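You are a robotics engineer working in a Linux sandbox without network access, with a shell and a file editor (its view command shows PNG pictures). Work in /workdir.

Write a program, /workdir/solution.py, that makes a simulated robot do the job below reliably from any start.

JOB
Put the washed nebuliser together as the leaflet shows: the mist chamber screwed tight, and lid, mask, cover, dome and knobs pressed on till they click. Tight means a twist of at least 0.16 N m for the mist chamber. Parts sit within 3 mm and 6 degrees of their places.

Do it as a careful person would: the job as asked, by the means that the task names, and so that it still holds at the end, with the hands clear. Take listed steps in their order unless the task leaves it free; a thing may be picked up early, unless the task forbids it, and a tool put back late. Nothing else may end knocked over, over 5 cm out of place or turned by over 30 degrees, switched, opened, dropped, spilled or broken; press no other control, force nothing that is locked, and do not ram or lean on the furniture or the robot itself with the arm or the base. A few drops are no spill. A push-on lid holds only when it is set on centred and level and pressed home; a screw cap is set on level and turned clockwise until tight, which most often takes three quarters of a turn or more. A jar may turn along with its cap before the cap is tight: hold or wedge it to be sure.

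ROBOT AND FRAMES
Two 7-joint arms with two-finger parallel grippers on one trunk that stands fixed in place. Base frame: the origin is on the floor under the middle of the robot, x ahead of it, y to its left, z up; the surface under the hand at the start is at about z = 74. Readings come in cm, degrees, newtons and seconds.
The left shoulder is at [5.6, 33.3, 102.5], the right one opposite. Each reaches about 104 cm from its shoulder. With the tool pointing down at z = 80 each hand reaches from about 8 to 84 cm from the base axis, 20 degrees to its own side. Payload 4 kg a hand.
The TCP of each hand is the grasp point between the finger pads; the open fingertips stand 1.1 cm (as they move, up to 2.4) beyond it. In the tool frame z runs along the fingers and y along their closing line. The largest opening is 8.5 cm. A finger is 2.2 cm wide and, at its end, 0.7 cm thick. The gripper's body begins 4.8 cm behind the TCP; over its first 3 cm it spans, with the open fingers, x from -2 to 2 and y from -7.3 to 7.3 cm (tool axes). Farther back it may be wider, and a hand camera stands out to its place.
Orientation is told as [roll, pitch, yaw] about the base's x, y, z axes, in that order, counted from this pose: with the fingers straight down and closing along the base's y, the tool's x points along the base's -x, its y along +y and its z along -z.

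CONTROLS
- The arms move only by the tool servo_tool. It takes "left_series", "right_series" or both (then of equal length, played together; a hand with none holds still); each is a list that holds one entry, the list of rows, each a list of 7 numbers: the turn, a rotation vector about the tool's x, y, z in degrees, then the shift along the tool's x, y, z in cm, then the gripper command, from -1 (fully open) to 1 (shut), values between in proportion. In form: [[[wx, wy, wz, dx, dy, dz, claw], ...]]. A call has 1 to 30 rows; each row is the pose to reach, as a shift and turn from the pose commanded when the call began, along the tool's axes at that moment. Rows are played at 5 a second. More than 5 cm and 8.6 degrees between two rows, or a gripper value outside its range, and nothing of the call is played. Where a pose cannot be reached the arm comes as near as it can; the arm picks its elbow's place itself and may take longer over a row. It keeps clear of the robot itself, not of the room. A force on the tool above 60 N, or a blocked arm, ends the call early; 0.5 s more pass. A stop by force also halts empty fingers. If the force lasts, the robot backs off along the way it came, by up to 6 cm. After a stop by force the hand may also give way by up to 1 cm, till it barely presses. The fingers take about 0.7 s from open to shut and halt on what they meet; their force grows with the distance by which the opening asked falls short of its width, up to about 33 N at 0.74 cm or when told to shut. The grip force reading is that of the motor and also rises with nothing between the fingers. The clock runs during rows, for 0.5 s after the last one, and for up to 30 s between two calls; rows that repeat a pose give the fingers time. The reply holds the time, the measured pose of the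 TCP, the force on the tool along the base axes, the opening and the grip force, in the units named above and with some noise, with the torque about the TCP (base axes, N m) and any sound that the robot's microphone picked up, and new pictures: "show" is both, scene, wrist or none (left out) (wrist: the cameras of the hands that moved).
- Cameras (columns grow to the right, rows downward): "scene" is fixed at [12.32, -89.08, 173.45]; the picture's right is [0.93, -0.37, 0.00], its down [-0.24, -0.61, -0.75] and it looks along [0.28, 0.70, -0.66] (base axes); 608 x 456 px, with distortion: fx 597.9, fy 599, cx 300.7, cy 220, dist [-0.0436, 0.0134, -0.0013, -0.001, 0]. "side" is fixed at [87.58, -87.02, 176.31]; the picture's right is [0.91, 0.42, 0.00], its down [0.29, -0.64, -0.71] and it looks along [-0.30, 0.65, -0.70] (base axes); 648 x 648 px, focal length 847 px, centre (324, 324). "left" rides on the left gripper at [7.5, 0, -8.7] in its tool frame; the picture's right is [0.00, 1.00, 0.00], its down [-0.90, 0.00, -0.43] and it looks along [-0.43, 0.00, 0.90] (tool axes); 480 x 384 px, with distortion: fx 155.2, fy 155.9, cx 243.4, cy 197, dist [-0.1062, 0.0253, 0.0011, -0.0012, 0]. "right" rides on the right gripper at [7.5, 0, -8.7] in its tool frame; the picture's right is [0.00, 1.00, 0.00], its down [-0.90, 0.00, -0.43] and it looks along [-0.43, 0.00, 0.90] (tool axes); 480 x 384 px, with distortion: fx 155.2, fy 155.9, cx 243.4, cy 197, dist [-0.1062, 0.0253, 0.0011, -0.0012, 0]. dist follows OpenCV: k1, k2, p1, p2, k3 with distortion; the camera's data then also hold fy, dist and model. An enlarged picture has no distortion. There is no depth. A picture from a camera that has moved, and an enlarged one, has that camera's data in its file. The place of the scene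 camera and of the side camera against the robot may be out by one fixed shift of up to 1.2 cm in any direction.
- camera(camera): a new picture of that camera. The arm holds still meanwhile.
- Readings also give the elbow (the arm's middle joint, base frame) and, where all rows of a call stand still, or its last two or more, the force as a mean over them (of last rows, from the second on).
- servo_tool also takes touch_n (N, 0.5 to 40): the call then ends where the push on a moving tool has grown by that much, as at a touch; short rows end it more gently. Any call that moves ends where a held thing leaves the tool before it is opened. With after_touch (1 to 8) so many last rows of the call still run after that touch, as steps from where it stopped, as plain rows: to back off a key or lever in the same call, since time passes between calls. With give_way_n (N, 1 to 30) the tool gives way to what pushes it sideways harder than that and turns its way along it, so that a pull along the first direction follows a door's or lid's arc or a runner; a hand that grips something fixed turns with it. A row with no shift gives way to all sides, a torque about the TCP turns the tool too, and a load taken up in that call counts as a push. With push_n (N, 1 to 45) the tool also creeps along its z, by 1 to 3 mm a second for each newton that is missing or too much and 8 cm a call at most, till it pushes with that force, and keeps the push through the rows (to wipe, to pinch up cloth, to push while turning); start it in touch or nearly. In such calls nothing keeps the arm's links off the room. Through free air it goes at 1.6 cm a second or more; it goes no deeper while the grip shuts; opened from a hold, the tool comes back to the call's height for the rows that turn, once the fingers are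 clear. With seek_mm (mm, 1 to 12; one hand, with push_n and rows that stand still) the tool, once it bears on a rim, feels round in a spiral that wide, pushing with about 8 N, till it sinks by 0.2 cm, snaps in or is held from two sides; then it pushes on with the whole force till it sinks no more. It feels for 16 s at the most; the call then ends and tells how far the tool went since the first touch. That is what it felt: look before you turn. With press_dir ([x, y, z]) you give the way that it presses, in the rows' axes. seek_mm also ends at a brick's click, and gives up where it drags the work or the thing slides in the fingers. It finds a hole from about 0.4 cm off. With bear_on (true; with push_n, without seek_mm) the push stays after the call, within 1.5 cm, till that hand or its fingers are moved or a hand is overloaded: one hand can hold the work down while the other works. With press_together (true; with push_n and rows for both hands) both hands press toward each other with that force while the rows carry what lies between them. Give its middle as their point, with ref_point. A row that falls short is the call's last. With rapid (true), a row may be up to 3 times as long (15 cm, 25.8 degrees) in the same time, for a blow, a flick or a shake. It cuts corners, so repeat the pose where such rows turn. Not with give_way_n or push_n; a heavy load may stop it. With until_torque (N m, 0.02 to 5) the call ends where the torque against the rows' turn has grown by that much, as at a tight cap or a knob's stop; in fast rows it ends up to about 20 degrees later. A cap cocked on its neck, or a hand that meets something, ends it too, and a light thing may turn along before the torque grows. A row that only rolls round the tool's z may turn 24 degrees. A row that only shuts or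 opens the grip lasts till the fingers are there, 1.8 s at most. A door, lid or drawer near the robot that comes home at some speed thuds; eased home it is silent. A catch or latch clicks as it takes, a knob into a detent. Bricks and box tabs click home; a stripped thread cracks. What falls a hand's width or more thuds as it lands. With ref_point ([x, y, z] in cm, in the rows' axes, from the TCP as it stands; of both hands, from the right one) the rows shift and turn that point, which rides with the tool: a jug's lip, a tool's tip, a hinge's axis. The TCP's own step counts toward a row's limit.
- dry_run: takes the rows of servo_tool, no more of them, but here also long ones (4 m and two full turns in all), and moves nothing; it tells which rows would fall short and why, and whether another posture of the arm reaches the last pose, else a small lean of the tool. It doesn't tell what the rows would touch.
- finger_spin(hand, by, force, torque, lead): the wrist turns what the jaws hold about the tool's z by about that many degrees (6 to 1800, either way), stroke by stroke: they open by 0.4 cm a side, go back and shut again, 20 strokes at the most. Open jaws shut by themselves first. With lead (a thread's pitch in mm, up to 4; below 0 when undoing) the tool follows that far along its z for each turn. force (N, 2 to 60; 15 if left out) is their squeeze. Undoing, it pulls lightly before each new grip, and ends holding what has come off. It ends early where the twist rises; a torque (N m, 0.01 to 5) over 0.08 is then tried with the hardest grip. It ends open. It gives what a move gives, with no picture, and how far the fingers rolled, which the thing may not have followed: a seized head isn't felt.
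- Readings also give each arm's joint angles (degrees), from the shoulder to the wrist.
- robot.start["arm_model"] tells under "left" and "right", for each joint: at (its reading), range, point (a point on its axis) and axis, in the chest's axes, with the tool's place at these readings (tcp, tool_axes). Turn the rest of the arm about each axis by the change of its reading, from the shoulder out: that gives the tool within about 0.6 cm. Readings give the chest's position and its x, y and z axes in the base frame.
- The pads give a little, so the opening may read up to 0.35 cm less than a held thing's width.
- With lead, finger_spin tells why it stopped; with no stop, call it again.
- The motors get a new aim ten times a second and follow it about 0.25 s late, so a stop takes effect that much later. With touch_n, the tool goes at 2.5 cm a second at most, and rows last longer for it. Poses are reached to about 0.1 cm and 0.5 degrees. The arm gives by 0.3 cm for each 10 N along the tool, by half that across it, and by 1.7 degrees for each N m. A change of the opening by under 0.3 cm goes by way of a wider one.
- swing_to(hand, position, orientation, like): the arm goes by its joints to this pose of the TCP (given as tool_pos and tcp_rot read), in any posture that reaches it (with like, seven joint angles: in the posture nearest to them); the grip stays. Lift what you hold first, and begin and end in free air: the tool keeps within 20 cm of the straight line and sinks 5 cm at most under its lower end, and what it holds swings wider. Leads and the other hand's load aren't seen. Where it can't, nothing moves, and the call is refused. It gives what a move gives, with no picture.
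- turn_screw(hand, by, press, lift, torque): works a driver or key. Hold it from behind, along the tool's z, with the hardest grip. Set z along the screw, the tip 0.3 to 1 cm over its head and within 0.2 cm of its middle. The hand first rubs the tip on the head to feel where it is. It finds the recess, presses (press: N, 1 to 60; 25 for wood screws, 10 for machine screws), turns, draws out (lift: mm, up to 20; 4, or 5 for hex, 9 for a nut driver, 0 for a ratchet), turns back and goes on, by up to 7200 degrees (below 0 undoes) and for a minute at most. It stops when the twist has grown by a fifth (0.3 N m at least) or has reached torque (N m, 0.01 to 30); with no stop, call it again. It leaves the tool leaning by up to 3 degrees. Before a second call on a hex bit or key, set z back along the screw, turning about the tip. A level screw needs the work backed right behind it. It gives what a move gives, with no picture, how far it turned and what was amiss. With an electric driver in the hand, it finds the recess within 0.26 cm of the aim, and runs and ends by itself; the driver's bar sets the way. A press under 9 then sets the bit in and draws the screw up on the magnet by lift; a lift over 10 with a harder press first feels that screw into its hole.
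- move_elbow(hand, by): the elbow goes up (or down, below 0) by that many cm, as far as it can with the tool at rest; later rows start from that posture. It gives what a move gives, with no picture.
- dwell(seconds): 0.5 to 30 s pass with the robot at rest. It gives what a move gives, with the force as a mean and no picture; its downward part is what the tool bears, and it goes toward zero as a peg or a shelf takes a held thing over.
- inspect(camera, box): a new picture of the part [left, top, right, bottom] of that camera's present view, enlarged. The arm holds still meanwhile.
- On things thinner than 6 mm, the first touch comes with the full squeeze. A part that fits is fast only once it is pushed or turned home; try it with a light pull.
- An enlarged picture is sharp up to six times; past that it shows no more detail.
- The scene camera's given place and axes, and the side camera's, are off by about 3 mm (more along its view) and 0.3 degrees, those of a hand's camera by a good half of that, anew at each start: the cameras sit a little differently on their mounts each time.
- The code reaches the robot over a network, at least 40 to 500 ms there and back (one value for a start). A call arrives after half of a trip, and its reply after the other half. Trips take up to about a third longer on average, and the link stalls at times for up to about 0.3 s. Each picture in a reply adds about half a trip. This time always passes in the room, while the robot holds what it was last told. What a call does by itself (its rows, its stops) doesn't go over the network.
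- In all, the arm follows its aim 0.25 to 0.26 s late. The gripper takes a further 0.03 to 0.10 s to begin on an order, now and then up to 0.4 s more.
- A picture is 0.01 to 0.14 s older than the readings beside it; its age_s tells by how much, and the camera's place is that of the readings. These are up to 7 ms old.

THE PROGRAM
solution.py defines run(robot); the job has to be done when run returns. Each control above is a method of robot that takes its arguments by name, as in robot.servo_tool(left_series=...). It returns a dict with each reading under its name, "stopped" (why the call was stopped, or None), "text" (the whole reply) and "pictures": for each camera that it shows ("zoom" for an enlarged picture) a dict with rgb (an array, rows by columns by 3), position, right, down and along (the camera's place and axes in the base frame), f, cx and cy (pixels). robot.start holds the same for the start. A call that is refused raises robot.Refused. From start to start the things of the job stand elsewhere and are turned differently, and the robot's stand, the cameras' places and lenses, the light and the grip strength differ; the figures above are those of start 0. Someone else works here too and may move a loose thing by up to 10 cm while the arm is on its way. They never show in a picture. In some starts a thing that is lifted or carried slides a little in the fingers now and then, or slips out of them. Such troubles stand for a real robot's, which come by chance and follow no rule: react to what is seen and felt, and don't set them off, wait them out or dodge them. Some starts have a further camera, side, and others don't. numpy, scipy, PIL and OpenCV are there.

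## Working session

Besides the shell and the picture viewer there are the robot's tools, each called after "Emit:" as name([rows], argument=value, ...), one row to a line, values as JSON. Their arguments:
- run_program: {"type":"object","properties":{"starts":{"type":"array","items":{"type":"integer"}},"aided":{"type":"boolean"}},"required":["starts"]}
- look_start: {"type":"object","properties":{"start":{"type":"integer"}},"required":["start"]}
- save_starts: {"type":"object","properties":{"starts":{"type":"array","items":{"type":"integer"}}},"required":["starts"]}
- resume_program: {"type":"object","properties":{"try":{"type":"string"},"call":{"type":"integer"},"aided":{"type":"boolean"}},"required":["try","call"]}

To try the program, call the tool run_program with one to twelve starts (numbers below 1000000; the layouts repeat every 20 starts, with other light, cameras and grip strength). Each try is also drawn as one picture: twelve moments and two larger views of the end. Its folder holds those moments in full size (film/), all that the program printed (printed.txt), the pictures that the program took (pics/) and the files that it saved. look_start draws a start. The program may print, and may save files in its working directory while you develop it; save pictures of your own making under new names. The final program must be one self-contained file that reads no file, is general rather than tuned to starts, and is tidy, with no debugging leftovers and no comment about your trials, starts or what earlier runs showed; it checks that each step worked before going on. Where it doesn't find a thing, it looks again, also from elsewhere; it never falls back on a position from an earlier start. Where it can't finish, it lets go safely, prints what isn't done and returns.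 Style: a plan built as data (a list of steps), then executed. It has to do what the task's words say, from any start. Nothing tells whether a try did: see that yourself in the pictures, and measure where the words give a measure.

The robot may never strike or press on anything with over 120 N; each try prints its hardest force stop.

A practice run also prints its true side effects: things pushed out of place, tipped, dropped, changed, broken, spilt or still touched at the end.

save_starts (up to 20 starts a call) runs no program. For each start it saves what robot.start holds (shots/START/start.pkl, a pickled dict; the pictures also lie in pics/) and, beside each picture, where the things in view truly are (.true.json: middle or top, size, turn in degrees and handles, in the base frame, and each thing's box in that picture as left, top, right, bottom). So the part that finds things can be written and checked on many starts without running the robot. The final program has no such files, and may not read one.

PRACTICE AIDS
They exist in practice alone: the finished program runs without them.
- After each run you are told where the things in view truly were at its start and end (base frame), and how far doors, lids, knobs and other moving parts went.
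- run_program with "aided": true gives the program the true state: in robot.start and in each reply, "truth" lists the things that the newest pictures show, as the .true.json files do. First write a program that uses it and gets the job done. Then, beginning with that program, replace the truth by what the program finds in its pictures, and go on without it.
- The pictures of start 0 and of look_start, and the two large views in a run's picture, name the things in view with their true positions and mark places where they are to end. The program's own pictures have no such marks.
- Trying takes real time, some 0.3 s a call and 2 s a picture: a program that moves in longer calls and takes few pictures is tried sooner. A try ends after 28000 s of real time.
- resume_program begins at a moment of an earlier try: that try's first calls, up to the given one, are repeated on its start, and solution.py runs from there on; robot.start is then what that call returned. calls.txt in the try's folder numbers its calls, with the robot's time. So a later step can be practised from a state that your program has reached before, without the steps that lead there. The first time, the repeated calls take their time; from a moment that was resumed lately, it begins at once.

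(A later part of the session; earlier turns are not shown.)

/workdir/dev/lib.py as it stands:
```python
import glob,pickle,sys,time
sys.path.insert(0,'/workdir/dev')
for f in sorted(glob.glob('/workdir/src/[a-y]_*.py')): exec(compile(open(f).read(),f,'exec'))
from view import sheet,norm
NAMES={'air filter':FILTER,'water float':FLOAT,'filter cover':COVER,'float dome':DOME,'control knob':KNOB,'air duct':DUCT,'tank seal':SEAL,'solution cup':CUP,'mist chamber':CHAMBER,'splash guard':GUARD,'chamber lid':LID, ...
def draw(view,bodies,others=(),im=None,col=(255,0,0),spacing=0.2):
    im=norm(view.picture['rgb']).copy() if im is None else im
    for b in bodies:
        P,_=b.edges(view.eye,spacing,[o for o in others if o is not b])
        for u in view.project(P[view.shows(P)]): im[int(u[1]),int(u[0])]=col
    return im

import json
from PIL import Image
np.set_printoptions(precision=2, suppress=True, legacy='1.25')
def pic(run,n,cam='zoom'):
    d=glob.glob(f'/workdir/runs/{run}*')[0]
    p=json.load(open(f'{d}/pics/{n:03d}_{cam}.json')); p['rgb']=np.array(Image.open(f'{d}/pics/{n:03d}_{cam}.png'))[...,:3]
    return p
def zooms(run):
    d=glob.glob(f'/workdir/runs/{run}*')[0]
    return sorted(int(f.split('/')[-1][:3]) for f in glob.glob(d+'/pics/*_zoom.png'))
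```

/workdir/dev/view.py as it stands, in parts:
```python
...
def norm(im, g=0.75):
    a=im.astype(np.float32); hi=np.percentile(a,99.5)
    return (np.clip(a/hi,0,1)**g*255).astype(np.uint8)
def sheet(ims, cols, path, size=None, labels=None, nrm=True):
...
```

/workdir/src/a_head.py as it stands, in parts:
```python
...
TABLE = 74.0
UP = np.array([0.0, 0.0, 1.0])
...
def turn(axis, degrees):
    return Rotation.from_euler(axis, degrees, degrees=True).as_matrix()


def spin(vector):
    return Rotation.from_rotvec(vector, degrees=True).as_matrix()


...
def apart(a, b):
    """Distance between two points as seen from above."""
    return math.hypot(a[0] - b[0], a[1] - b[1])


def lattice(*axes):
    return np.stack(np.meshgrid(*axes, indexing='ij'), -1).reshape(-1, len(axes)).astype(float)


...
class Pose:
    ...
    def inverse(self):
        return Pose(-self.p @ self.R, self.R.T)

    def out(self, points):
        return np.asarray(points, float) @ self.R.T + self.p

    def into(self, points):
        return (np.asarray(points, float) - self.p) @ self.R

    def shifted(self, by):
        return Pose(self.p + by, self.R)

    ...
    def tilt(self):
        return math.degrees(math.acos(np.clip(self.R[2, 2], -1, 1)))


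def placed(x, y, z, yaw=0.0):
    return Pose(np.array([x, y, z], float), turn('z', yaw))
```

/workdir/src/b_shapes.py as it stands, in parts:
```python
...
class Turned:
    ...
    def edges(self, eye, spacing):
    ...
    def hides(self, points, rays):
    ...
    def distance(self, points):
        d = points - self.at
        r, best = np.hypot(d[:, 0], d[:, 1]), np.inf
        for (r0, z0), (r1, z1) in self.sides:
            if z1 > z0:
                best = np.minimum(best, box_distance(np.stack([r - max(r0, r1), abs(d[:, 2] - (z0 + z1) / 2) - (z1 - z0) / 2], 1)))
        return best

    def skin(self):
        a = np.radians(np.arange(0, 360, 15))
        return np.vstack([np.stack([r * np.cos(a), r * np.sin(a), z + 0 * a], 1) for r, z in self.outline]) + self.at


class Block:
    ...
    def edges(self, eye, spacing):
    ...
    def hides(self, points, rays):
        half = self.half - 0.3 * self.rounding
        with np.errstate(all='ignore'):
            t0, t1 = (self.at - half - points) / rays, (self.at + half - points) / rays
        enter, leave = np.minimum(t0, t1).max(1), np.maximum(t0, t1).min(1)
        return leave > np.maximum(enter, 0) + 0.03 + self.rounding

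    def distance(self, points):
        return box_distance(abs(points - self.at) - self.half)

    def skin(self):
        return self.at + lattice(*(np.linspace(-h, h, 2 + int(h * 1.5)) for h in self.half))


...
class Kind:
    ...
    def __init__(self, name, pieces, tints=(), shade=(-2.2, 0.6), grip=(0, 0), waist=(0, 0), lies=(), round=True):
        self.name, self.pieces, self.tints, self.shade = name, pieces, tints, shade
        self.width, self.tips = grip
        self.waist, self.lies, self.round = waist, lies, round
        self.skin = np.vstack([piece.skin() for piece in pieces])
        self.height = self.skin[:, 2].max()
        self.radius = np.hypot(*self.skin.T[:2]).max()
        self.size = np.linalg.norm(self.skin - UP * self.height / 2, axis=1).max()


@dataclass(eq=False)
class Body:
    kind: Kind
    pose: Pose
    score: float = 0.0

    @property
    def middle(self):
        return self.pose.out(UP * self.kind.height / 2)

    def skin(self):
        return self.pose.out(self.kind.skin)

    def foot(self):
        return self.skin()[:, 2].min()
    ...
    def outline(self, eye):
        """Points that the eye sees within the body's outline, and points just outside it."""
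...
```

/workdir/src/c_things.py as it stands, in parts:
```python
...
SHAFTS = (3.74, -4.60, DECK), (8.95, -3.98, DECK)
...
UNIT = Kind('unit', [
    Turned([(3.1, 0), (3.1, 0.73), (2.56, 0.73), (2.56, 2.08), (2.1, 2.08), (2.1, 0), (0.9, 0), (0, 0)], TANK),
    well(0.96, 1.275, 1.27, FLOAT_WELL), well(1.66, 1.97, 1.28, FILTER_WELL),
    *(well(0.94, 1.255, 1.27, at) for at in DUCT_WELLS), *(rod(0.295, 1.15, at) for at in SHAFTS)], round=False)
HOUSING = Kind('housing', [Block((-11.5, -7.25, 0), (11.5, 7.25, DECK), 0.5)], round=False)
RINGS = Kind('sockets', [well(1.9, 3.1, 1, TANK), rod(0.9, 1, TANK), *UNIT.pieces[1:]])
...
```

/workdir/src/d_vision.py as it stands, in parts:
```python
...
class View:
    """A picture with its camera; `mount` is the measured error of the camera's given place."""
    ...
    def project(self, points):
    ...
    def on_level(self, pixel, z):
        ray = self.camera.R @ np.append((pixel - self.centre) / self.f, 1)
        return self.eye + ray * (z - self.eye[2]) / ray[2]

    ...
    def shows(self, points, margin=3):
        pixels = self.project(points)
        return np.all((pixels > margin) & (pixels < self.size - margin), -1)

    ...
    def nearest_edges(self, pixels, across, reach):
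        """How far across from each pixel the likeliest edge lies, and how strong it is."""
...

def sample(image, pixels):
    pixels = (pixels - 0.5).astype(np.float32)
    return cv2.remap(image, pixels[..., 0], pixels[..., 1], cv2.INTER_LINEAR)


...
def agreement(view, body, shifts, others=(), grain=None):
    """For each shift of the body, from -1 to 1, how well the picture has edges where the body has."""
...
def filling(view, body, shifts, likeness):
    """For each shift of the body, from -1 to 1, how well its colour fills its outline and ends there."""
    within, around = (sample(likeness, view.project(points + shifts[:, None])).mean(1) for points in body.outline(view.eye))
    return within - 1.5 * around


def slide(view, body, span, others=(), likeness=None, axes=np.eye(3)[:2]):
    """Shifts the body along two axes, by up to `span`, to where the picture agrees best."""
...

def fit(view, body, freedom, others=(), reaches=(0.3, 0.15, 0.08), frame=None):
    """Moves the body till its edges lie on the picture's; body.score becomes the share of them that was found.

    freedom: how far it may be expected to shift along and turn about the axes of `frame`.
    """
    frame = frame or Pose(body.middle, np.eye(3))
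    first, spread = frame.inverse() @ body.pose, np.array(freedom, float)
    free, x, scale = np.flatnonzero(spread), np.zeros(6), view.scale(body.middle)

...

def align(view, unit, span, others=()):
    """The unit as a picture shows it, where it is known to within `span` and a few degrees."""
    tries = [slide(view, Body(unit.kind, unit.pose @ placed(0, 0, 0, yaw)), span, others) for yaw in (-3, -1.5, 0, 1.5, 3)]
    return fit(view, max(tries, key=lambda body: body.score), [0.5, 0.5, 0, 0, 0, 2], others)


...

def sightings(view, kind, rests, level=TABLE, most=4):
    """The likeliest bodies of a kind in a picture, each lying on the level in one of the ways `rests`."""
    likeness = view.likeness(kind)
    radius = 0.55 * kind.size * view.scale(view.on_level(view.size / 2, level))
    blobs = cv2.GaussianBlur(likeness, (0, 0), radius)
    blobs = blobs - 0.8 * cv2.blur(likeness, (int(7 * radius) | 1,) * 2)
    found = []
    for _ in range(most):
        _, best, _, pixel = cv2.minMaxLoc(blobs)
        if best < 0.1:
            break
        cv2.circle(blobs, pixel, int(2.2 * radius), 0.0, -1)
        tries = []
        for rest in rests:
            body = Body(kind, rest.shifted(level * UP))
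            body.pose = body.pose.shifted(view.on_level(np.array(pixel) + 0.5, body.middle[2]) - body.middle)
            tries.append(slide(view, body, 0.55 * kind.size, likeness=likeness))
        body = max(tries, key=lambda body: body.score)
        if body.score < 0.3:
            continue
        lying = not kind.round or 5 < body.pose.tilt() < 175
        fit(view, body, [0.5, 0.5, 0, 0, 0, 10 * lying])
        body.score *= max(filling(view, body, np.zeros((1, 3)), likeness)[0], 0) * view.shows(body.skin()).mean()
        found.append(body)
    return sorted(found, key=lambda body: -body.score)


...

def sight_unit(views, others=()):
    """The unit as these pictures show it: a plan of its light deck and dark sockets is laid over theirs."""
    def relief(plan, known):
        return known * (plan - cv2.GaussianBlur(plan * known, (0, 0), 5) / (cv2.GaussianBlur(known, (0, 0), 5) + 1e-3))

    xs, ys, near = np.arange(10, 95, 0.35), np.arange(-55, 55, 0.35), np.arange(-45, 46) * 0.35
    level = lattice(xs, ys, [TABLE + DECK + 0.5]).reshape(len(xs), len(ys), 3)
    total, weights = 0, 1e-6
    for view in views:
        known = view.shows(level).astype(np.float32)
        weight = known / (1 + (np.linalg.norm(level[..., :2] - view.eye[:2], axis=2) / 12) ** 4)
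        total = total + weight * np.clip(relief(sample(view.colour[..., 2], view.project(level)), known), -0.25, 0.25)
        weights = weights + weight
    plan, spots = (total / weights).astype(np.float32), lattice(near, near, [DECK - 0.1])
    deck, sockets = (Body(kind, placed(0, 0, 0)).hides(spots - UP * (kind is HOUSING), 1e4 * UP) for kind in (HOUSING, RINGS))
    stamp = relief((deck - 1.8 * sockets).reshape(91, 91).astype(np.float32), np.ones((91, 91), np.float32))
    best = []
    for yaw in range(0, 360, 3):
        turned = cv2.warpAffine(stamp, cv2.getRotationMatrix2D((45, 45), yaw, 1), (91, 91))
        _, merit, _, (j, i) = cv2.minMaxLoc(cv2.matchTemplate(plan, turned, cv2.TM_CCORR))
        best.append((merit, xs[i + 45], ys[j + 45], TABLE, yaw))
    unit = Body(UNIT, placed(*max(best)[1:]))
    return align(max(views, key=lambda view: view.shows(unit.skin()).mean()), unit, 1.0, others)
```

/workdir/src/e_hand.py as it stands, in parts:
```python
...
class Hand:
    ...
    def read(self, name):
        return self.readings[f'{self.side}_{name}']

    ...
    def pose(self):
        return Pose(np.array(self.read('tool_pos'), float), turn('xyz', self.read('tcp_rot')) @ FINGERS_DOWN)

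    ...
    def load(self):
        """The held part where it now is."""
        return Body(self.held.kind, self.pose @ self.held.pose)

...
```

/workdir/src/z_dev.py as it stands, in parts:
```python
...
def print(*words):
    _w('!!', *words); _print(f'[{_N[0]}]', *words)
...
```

View /workdir/v/c.png

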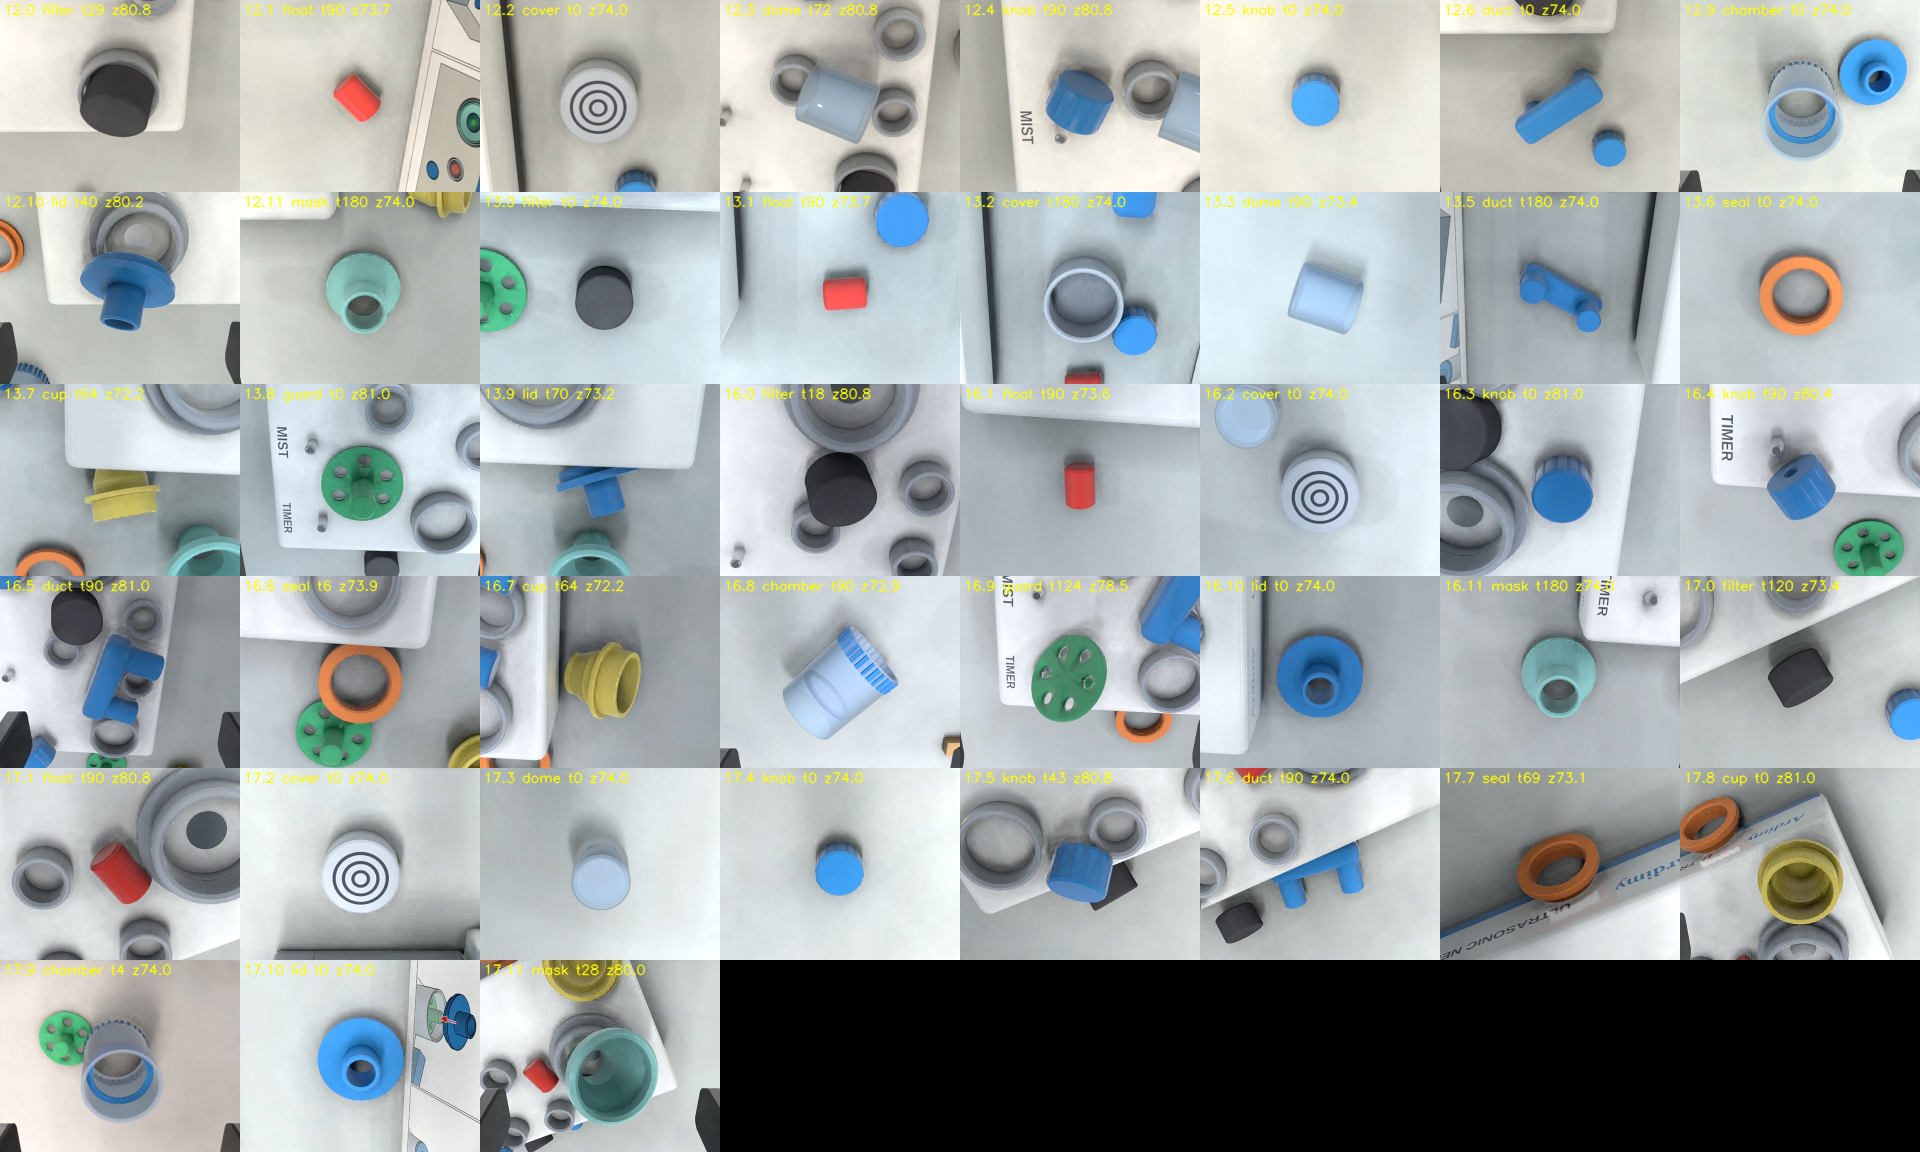

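```bash
cd /workdir && python - <<'E'
s=open('src/d_vision.py').read()
# multi-view fit
a=s.index('def fit(view'); b=s.index('def align(')
s=s[:a]+'''def fit(views, body, freedom, others=(), reaches=(0.3, 0.15, 0.08), frame=None):
    """Moves the body till its edges lie on those of one picture or several; body.score becomes the share that was found.

    freedom: how far it may be expected to shift along and turn about the axes of `frame`.
    """
    frame = frame or Pose(body.middle, np.eye(3))
    first, spread = frame.inverse() @ body.pose, np.array(freedom, float)
    free, x = np.flatnonzero(spread), np.zeros(6)

    def misses(x):
        body.pose = frame @ Pose(x[:3], spin(x[3:])) @ first
        return np.concatenate([((view.project(body.pose.out(points)) - pixels) * across).sum(1) / scale
                               for view, points, pixels, across, scale, _ in matches])

    for reach in reaches:
        matches = [match for view in np.atleast_1d(views) for match in view.match(body, reach, others)]
        if not matches:
            body.score = 0.0
            break
        scale, weights = (np.concatenate([match[i] for match in matches]) for i in (4, 5))
        for _ in range(3):
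            miss = misses(x)
            slopes = np.stack([(misses(x + 0.01 * np.eye(6)[i]) - miss) / 0.01 for i in free], 1)
            w = weights / (1 + (miss / np.maximum(reach / 3, 0.5 / scale)) ** 2) / 0.1 ** 2
            x[free] -= np.linalg.solve(slopes.T * w @ slopes + np.diag(spread[free] ** -2),
                                       slopes.T @ (w * miss) + x[free] / spread[free] ** 2)
        found = np.minimum(2 * weights, 1) * (abs(misses(x)) < 0.04 + 0.7 / scale)
        body.score, body.support = float(found.mean()), float((found - 0.5).sum())
    return body


'''+s[b:]
s=s.replace('''

def sample(image''','''
    def match(self, body, reach, others):
        """Pairs the body's edges with the picture's: the body's points, the pixels, and how much each pair counts."""
        points, along = body.edges(self.eye, 0.1, others)
        seen, scale = self.shows(points, 5), self.scale(body.middle)
        if seen.sum() >= 20:
            pixels, across = self.across(points[seen], along[seen])
            offset, strength = self.nearest_edges(pixels, across, max(reach * scale, 2.0))
            yield (self, body.pose.into(points[seen]), pixels + offset[:, None] * across, across,
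                   np.full(len(pixels), scale), np.clip((strength - 0.025) / 0.1, 0, 1))

    def unexplained(self, kind, known):
        """The likeness to a kind, but not where known things of much the same colour stand."""
        likeness = self.likeness(kind)
        for body in known:
            for piece in body.kind.pieces if body.kind.resembles(kind) else ():
                points = body.pose.out(piece.skin())
                if self.shows(points).any():
                    cv2.fillConvexPoly(likeness, cv2.convexHull(self.project(points).clip(-1e4, 1e4).astype(np.int32)), 0.0)
        return likeness

    def patches(self, kind, likeness, point):
        """For each pixel, how like the middle of a patch of the kind's size, at the distance of a point, it is."""
        radius = 0.55 * kind.size * self.scale(point)
        return cv2.GaussianBlur(likeness, (0, 0), radius) - 0.8 * cv2.blur(likeness, (int(7 * radius) | 1,) * 2)

    def spots(self, kind, likeness, most):
        """The pixels in the middle of the likeliest such patches."""
        point = self.on_level(self.size / 2, TABLE)
        patches = self.patches(kind, likeness, point)
        for _ in range(most):
            _, best, _, pixel = cv2.minMaxLoc(patches)
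            if best > 0.1:
                cv2.circle(patches, pixel, int(1.2 * kind.size * self.scale(point)), 0.0, -1)
                yield np.array(pixel) + 0.5


def sample(image''')
a=s.index('def sightings('); b=s.index('def sight_unit(')
s=s[:a]+'''def colouring(view, body, others=()):
    """The share of what shows of the body that has its colour."""
    points = body.outline(view.eye)[0]
    seen = view.shows(points) & ~np.any([other.hides(points, view.eye) for other in others] + [points[:, 0] < -1e9], 0)
    return sample(view.likeness(body.kind), view.project(points[seen][None])).mean() if seen.any() else 0.0


def sightings(view, kind, known=()):
    """The likeliest bodies of a kind that stand on the table in a picture."""
    likeness, found = view.likeness(kind), []
    for pixel in view.spots(kind, view.unexplained(kind, known), 4):
        x, y, _ = view.on_level(pixel, TABLE + kind.height / 2)
        tries = [slide(view, Body(kind, placed(x, y, TABLE, yaw)), 0.55 * kind.size, likeness=likeness)
                 for yaw in range(0, 1 if kind.round else 180, 15)]
        body = max(tries, key=lambda body: body.score)
        if body.score > 0.3:
            fit(view, body, [0.5, 0.5, 0, 0, 0, 10 * (not kind.round)])
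            body.score *= max(filling(view, body, np.zeros((1, 3)), likeness)[0], 0) * view.shows(body.skin()).mean()
            found.append(body)
    return found


def attitudes(kind):
    """Ways for a part to be turned, some 20 degrees from each other."""
    return [turn('z', yaw) @ turn('x', tilt) @ turn('z', twist) for tilt in np.linspace(0, 180, 11)
            for yaw in np.linspace(0, 360, 1 + int(19 * math.sin(math.radians(tilt))), endpoint=False)
            for twist in range(0, 1 if kind.round else 180, 20)]


def locate(views, kind, near, known):
    """A part near a point, however it lies, from pictures taken from several sides."""
    steps = np.linspace(-4, 4, 21)
    points = near + lattice(steps, steps, steps * 1.5)
    points = points[(points[:, 2] > TABLE + 0.5) & np.all([view.shows(points) for view in views], 0)]
    if not len(points):
        return Body(kind, placed(*near))
    likenesses = [view.unexplained(kind, known) for view in views]
    merit = sum(sample(view.patches(kind, likeness, near), view.project(points[None]))[0] for view, likeness in zip(views, likenesses))
    middle = points[merit.argmax()]
    likenesses = [np.maximum(likeness, 0.5 * view.likeness(kind)) for view, likeness in zip(views, likenesses)]
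    known = [body for body in known if body.distance(middle[None])[0] < kind.size + 4]
    tries = [Body(kind, Pose(middle - R[:, 2] * kind.height / 2, R)) for R in attitudes(kind)]
    for span, keep in ((0.4 + 0.25 * kind.size, 30), (0.15 + 0.08 * kind.size, 12)):
        shifts = lattice(*[np.linspace(-span, span, 5)] * 3)
        grains = [cv2.GaussianBlur(view.grain, (0, 0), span / 5 * view.scale(middle)) for view in views]
        for body in tries:
            merit = sum(2 * agreement(view, body, shifts, known if len(tries) <= 30 else (), grain) + filling(view, body, shifts, likeness)
                        for view, grain, likeness in zip(views, grains, likenesses))
            body.pose, body.score = body.pose.shifted(shifts[merit.argmax()]), merit.max()
        tries = sorted(tries, key=lambda body: -body.score)[:keep]
    freedom, reaches = [0.5, 0.5, 0.5, 12, 12, 12], (0.4, 0.3, 0.2, 0.12, 0.08)
    best = max((fit(views, body, freedom, known, reaches) for body in tries), key=lambda body: body.support)
    over = best.pose @ Pose(UP * kind.height, turn('x', 180))
    return max(best, fit(views, Body(kind, over), freedom, known, reaches[2:]), key=lambda body: body.support)


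'''+s[b:]
open('src/d_vision.py','w').write(s)
s=open('src/b_shapes.py').read()
s=s.replace('''        self.size = np.linalg.norm(self.skin - UP * self.height / 2, axis=1).max()
''','''        self.size = np.linalg.norm(self.skin - UP * self.height / 2, axis=1).max()

    def resembles(self, other):
        return any(math.dist(a, b) < 0.3 for a in self.tints for b in other.tints)
''').replace("    score: float = 0.0\n","    score: float = 0.0\n    support: float = 0.0\n")
open('src/b_shapes.py','w').write(s)
s=open('src/c_things.py').read()
s=s.replace("for at in SHAFTS)], round=False)","for at in SHAFTS)],\n    [(-0.03, 0.08)], round=False)")
open('src/c_things.py','w').write(s)
E
cat > dev/loc.py <<'E'
exec(open('/workdir/dev/lib.py').read())
from multiprocessing import Pool
cv2.setNumThreads(1)
KN={k.name:k for k in NAMES.values()}
def mkview(t):
    v=View(t[0]); v.camera=Pose(t[1],t[2]); v.eye=t[1]; return v
R=[(f[23:25]+f'.{i}',r) for f in sorted(glob.glob('/workdir/runs/016_start*/drops.pkl')) for i,r in enumerate(pickle.load(open(f,'rb'))) if len(r['views'])==4]
def knowns(r):
    u=Pose(*r['unit']); return [Body(UNIT,u),Body(HOUSING,u)]+[Body(KN[n],Pose(p,R)) for n,p,R in r['loose']]
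def one(i):
    tag,r=R[i]; kind=KN[r['name']]; c=np.array(r['true']['centre']); vs=[mkview(t) for t in r['views']]; known=knowns(r)
    sp=[vs[0].on_level(px,c[2]) for px in vs[0].spots(kind,vs[0].unexplained(kind,known),6)]
    rank=[j for j,p in enumerate(sp) if apart(p,c)<2.5]
    t=time.time(); b=locate(vs[1:],kind,c+np.random.RandomState(i).uniform(-1.5,1.5,3),known); t=time.time()-t
    sk=b.skin(); m=(sk.min(0)+sk.max(0))/2
    col=np.mean([colouring(v,b,known) for v in vs[1:]])
    return f"{tag} {kind.name.split()[1]} spot {rank[:1]}/{len(sp)} err {np.linalg.norm(b.middle-c):.1f} tilt {b.pose.tilt():.0f}/{r['true']['tilt']} score {b.score:.2f} col {col:.2f} {t:.0f}s", draw(vs[1],[b],known,spacing=.04),(tag,b.pose.p,b.pose.R)
if __name__=='__main__':
    I=[i for i,(tag,r) in enumerate(R) if len(sys.argv)<2 or tag in sys.argv[1:]]
    with Pool(2) as p: out=p.map(one,I,1)
    for o in out: print(o[0])
    if len(sys.argv)<2: pickle.dump([o[2] for o in out],open('/workdir/dev/located.pkl','wb'))
    w=240 if len(I)>12 else 480
    sheet([o[1] for o in out],min(len(I),1920//w),'/workdir/v/c.png',size=(w,w*4//5),labels=[R[i][0] for i in I],nrm=False)
E
OMP_NUM_THREADS=1 python dev/loc.py
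```

```text
12.0 filter spot []/2 err 1.2 tilt 112/29 score 0.33 col 0.70 16s
12.1 float spot [0]/1 err 0.0 tilt 90/90 score 0.88 col 0.93 12s
12.2 cover spot [0]/6 err 0.1 tilt 1/0 score 0.81 col 0.83 20s
12.3 dome spot [0]/4 err 0.2 tilt 110/72 score 0.80 col 0.85 17s
12.4 knob spot [0]/2 err 0.1 tilt 90/90 score 0.84 col 0.63 14s
12.5 knob spot [0]/3 err 0.1 tilt 0/0 score 0.96 col 0.78 15s
12.6 duct spot [0]/1 err 0.1 tilt 1/0 score 0.73 col 0.85 98s
12.9 chamber spot [0]/2 err 0.2 tilt 0/0 score 0.83 col 0.90 25s
12.10 lid spot [0]/6 err 0.1 tilt 41/40 score 0.84 col 0.76 20s
12.11 mask spot [0]/1 err 0.1 tilt 180/180 score 0.87 col 0.82 17s
13.0 filter spot [0]/1 err 0.2 tilt 0/0 score 0.83 col 0.77 13s
13.1 float spot [0]/3 err 0.2 tilt 90/90 score 0.92 col 0.92 13s
13.2 cover spot [0]/6 err 0.2 tilt 180/180 score 0.89 col 0.90 14s
13.3 dome spot [0]/1 err 0.1 tilt 87/90 score 0.85 col 0.94 11s
13.5 duct spot [0]/2 err 0.2 tilt 178/180 score 0.60 col 0.77 71s
13.6 seal spot [0]/1 err 1.0 tilt 177/0 score 0.46 col 0.82 12s
13.7 cup spot [0]/3 err 0.1 tilt 66/64 score 0.90 col 0.88 14s
13.8 guard spot [0]/5 err 0.1 tilt 1/0 score 0.94 col 0.81 10s
13.9 lid spot [2]/4 err 0.1 tilt 70/70 score 0.75 col 0.74 15s
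16.0 filter spot [0]/6 err 0.2 tilt 18/18 score 0.84 col 0.69 10s
16.1 float spot [0]/3 err 0.1 tilt 89/90 score 0.91 col 0.93 7s
16.2 cover spot [0]/6 err 0.1 tilt 0/0 score 0.89 col 0.78 8s
16.3 knob spot [0]/3 err 0.1 tilt 1/0 score 0.93 col 0.73 8s
16.4 knob spot [1]/6 err 0.1 tilt 90/90 score 0.89 col 0.67 9s
16.5 duct spot [0]/5 err 0.1 tilt 85/90 score 0.64 col 0.86 59s
16.6 seal spot [0]/3 err 0.9 tilt 177/6 score 0.51 col 0.83 13s
16.7 cup spot [0]/2 err 0.2 tilt 65/64 score 0.92 col 0.88 12s
16.8 chamber spot [0]/3 err 0.2 tilt 91/90 score 0.85 col 0.90 11s
16.9 guard spot [0]/2 err 0.2 tilt 125/124 score 0.84 col 0.70 9s
16.10 lid spot [1]/4 err 0.0 tilt 0/0 score 0.85 col 0.86 12s
16.11 mask spot [0]/2 err 0.2 tilt 180/180 score 0.89 col 0.82 9s
17.0 filter spot [0]/3 err 0.1 tilt 120/120 score 0.89 col 0.72 8s
17.1 float spot [0]/2 err 0.1 tilt 91/90 score 0.87 col 0.89 6s
17.2 cover spot [0]/6 err 0.1 tilt 1/0 score 0.92 col 0.78 8s
17.3 dome spot [4]/6 err 0.1 tilt 0/0 score 0.98 col 0.83 8s
17.4 knob spot [0]/3 err 0.1 tilt 0/0 score 0.95 col 0.80 8s
17.5 knob spot [0]/5 err 0.1 tilt 42/43 score 0.95 col 0.69 10s
17.6 duct spot [0]/2 err 0.1 tilt 81/90 score 0.75 col 0.85 70s
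17.7 seal spot [0]/1 err 0.1 tilt 70/69 score 0.82 col 0.80 11s
17.8 cup spot [0]/6 err 0.2 tilt 0/0 score 0.94 col 0.89 13s
17.9 chamber spot [3]/6 err 0.1 tilt 3/4 score 0.70 col 0.80 14s
17.10 lid spot [0]/5 err 0.1 tilt 0/0 score 0.91 col 0.91 11s
17.11 mask spot [0]/6 err 0.1 tilt 26/28 score 0.60 col 0.88 13s
```

```bash
cd /workdir && ls && wc -l src/* && cat build.sh && cat src/a_head.py src/b_shapes.py
```

```text
build.sh
dev
pics
runs
shots
solution.py
src
start0
v
   79 src/a_head.py
  183 src/b_shapes.py
   76 src/c_things.py
  299 src/d_vision.py
  191 src/e_hand.py
  447 src/f_job.py
   42 src/z_dev.py
 1317 total
cd /workdir; cat src/[a-y]_*.py src/z_dev.py > solution.py; python -m pyflakes solution.py 2>/dev/null; python -c "import solution"
"""Puts the washed nebuliser together as its leaflet shows. Units: cm, degrees, newtons."""
import functools
import math
from dataclasses import dataclass

import cv2
import numpy as np
from scipy.optimize import least_squares
from scipy.spatial import ConvexHull
from scipy.spatial.transform import Rotation

TABLE = 74.0
UP = np.array([0.0, 0.0, 1.0])
FINGERS_DOWN = np.diag([-1.0, 1.0, -1.0])


def turn(axis, degrees):
    return Rotation.from_euler(axis, degrees, degrees=True).as_matrix()


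def spin(vector):
    return Rotation.from_rotvec(vector, degrees=True).as_matrix()


def spin_of(R):
    return Rotation.from_matrix(R).as_rotvec(degrees=True)


def normed(v):
    return v / np.maximum(np.linalg.norm(v, axis=-1, keepdims=True), 1e-9)


def wrap(degrees):
    return (degrees + 180) % 360 - 180


def heading(v):
    return math.degrees(math.atan2(v[1], v[0]))


def apart(a, b):
    """Distance between two points as seen from above."""
    return math.hypot(a[0] - b[0], a[1] - b[1])


def lattice(*axes):
    return np.stack(np.meshgrid(*axes, indexing='ij'), -1).reshape(-1, len(axes)).astype(float)


@dataclass(frozen=True, eq=False)
class Pose:
    p: np.ndarray
    R: np.ndarray

    def __matmul__(self, other):
        return Pose(self.p + self.R @ other.p, self.R @ other.R)

    def inverse(self):
        return Pose(-self.p @ self.R, self.R.T)

    def out(self, points):
        return np.asarray(points, float) @ self.R.T + self.p

    def into(self, points):
        return (np.asarray(points, float) - self.p) @ self.R

    def shifted(self, by):
        return Pose(self.p + by, self.R)

    def at_height(self, z):
        return Pose(np.array([self.p[0], self.p[1], z]), self.R)

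    def tilt(self):
        return math.degrees(math.acos(np.clip(self.R[2, 2], -1, 1)))


def placed(x, y, z, yaw=0.0):
    return Pose(np.array([x, y, z], float), turn('z', yaw))


# ---------------------------------------------------------------- shapes

class Turned:
    """A solid turned round an upright axis at `at`, given by its outline of (radius, height)."""

    def __init__(self, outline, at=(0, 0, 0)):
        self.outline, self.at = outline, np.array(at, float)
        self.sides = list(zip(outline, outline[1:]))

    def edges(self, eye, spacing):
        eye = eye - self.at
        for r, z in dict.fromkeys(self.outline):
            if r > 0:
                a = np.linspace(0, 2 * np.pi, max(12, int(2 * np.pi * r / spacing)), endpoint=False)
                yield (np.stack([r * np.cos(a), r * np.sin(a), z + 0 * a], 1) + self.at,
                       np.stack([-np.sin(a), np.cos(a), 0 * a], 1))
        for (r0, z0), (r1, z1) in self.sides:
            if z1 - z0 > 0.4:
                cos = (r0 + (r1 - r0) / (z1 - z0) * (eye[2] - z0)) / max(math.hypot(*eye[:2]), 1e-6)
                for side in (-1, 1) if abs(cos) < 0.95 else ():
                    out = turn('z', heading(eye) + side * math.degrees(math.acos(cos)))[:, 0]
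                    yield line(self.at + r0 * out + z0 * UP, self.at + r1 * out + z1 * UP, spacing)

    def hides(self, points, rays):
        (x, y, z), (dx, dy, dz) = (points - self.at).T, rays.T
        hit = np.zeros(len(points), bool)
        with np.errstate(all='ignore'):
            for (r0, z0), (r1, z1) in self.sides:
                if z0 == z1:
                    t = (z0 - z) / dz
                    r = np.hypot(x + t * dx, y + t * dy)
                    hit |= (t > 0.03) & ((r - r0) * (r - r1) < 0)
                    continue
                slope = (r1 - r0) / (z1 - z0)
                r = r0 + slope * (z - z0)
                a, b = dx * dx + dy * dy - (slope * dz) ** 2, x * dx + y * dy - slope * dz * r
                root = np.sqrt(b * b - a * (x * x + y * y - r * r))
                for t in ((-b - root) / a, (-b + root) / a):
                    hit |= (t > 0.03) & ((z + t * dz - z0) * (z + t * dz - z1) < 0)
        return hit

    def distance(self, points):
        d = points - self.at
        r, best = np.hypot(d[:, 0], d[:, 1]), np.inf
        for (r0, z0), (r1, z1) in self.sides:
            if z1 > z0:
                best = np.minimum(best, box_distance(np.stack([r - max(r0, r1), abs(d[:, 2] - (z0 + z1) / 2) - (z1 - z0) / 2], 1)))
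        return best

    def skin(self):
        a = np.radians(np.arange(0, 360, 15))
        return np.vstack([np.stack([r * np.cos(a), r * np.sin(a), z + 0 * a], 1) for r, z in self.outline]) + self.at


class Block:
    """A box with rounded edges."""

    def __init__(self, low, high, rounding=0.0):
        low, high = np.array(low, float), np.array(high, float)
        self.at, self.half, self.rounding = (low + high) / 2, abs(high - low) / 2, rounding

    def edges(self, eye, spacing):
        core = self.half - self.rounding
        for along in np.eye(3):
            u, v = np.roll(along, 1), np.roll(along, 2)
            for a, b in ((u, v), (u, -v), (-u, v), (-u, -v)):
                middle = self.at + (a + b) * core
                sight = (middle - eye) * (1 - along)
                sine = self.rounding / max(np.linalg.norm(sight), 1)
                for side in (-1, 1):
                    out = side * np.cross(along, normed(sight)) * math.sqrt(1 - sine ** 2) - sine * normed(sight)
                    if out @ a > 0 and out @ b > 0:
                        on = middle + self.rounding * out
                        yield line(on - along * core, on + along * core, spacing)

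    def hides(self, points, rays):
        half = self.half - 0.3 * self.rounding
        with np.errstate(all='ignore'):
            t0, t1 = (self.at - half - points) / rays, (self.at + half - points) / rays
        enter, leave = np.minimum(t0, t1).max(1), np.maximum(t0, t1).min(1)
        return leave > np.maximum(enter, 0) + 0.03 + self.rounding

    def distance(self, points):
        return box_distance(abs(points - self.at) - self.half)

    def skin(self):
        return self.at + lattice(*(np.linspace(-h, h, 2 + int(h * 1.5)) for h in self.half))


def box_distance(beyond):
    return np.linalg.norm(np.maximum(beyond, 0), axis=1) + np.minimum(beyond.max(1), 0)


def line(a, b, spacing):
    n = max(2, int(np.linalg.norm(b - a) / spacing))
    return a + (np.arange(n)[:, None] + 0.5) / n * (b - a), np.tile(normed(b - a), (n, 1))


def rod(radius, height, at=(0, 0, 0)):
    return Turned([(0, 0), (radius, 0), (radius, height), (0, height)], at)


def plug(radius, height, bevel):
    return Turned([(0, 0), (radius - bevel, 0), (radius, bevel), (radius, height - bevel), (radius - bevel, height), (0, height)])


def well(inner, outer, height, at):
    return Turned([(outer, 0), (outer, height), (inner, height), (inner, 0)], at)


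def cap(inner, outer, depth, height):
    return Turned([(0, depth), (inner, depth), (inner, 0), (outer, 0), (outer, height), (0, height)])


class Kind:
    """What a thing looks like and where the fingers take it.

    tints: log ratios of red and of blue to green, against the table; shade: the range of its log brightness.
    grip: the width between the fingers, and how high their tips stand over its foot, to put it in its place.
    waist: the width and the height at which it can be taken however it lies; lies: its tilts when knocked over.
    """

    def __init__(self, name, pieces, tints=(), shade=(-2.2, 0.6), grip=(0, 0), waist=(0, 0), lies=(), round=True):
        self.name, self.pieces, self.tints, self.shade = name, pieces, tints, shade
        self.width, self.tips = grip
        self.waist, self.lies, self.round = waist, lies, round
        self.skin = np.vstack([piece.skin() for piece in pieces])
        self.height = self.skin[:, 2].max()
        self.radius = np.hypot(*self.skin.T[:2]).max()
        self.size = np.linalg.norm(self.skin - UP * self.height / 2, axis=1).max()

    def resembles(self, other):
        return any(math.dist(a, b) < 0.3 for a in self.tints for b in other.tints)


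@dataclass(eq=False)
class Body:
    kind: Kind
    pose: Pose
    score: float = 0.0
    support: float = 0.0

    @property
    def middle(self):
        return self.pose.out(UP * self.kind.height / 2)

    def skin(self):
        return self.pose.out(self.kind.skin)

    def foot(self):
        return self.skin()[:, 2].min()

    def surroundings(self, margin):
        return self.middle + (self.kind.size + margin) * np.vstack([np.eye(3), -np.eye(3)])

    def hides(self, points, eye):
        points = self.pose.into(points)
        rays = normed(self.pose.into(eye) - points)
        return np.any([piece.hides(points, rays) for piece in self.kind.pieces], 0)

    def distance(self, points):
        points = self.pose.into(points)
        return np.min([piece.distance(points) for piece in self.kind.pieces], 0)

    def edges(self, eye, spacing, others=()):
        """Points on the edges that the eye sees, and the edges' directions there."""
        found = [edge for piece in self.kind.pieces for edge in piece.edges(self.pose.into(eye), spacing)]
        points = self.pose.out(np.vstack([edge[0] for edge in found]))
        along = np.vstack([edge[1] for edge in found]) @ self.pose.R.T
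        seen = ~np.any([body.hides(points, eye) for body in (self, *others)], 0)
        return points[seen], along[seen]

    def outline(self, eye):
        """Points that the eye sees within the body's outline, and points just outside it."""
        sight = normed(self.middle - eye)
        u = normed(np.cross(sight, [1.0, 0.1, 0.0]))
        steps = np.linspace(-1, 1, 29) * (self.kind.size + 0.6)
        points = self.middle + lattice(steps, steps) @ np.array([u, np.cross(sight, u)])
        within = self.hides(points + normed(points - eye) * self.kind.size, eye)
        near = cv2.dilate(within.reshape(29, 29).astype(np.uint8), np.ones((5, 5), np.uint8)).ravel() > 0
        return points[within], points[near & ~within]
```

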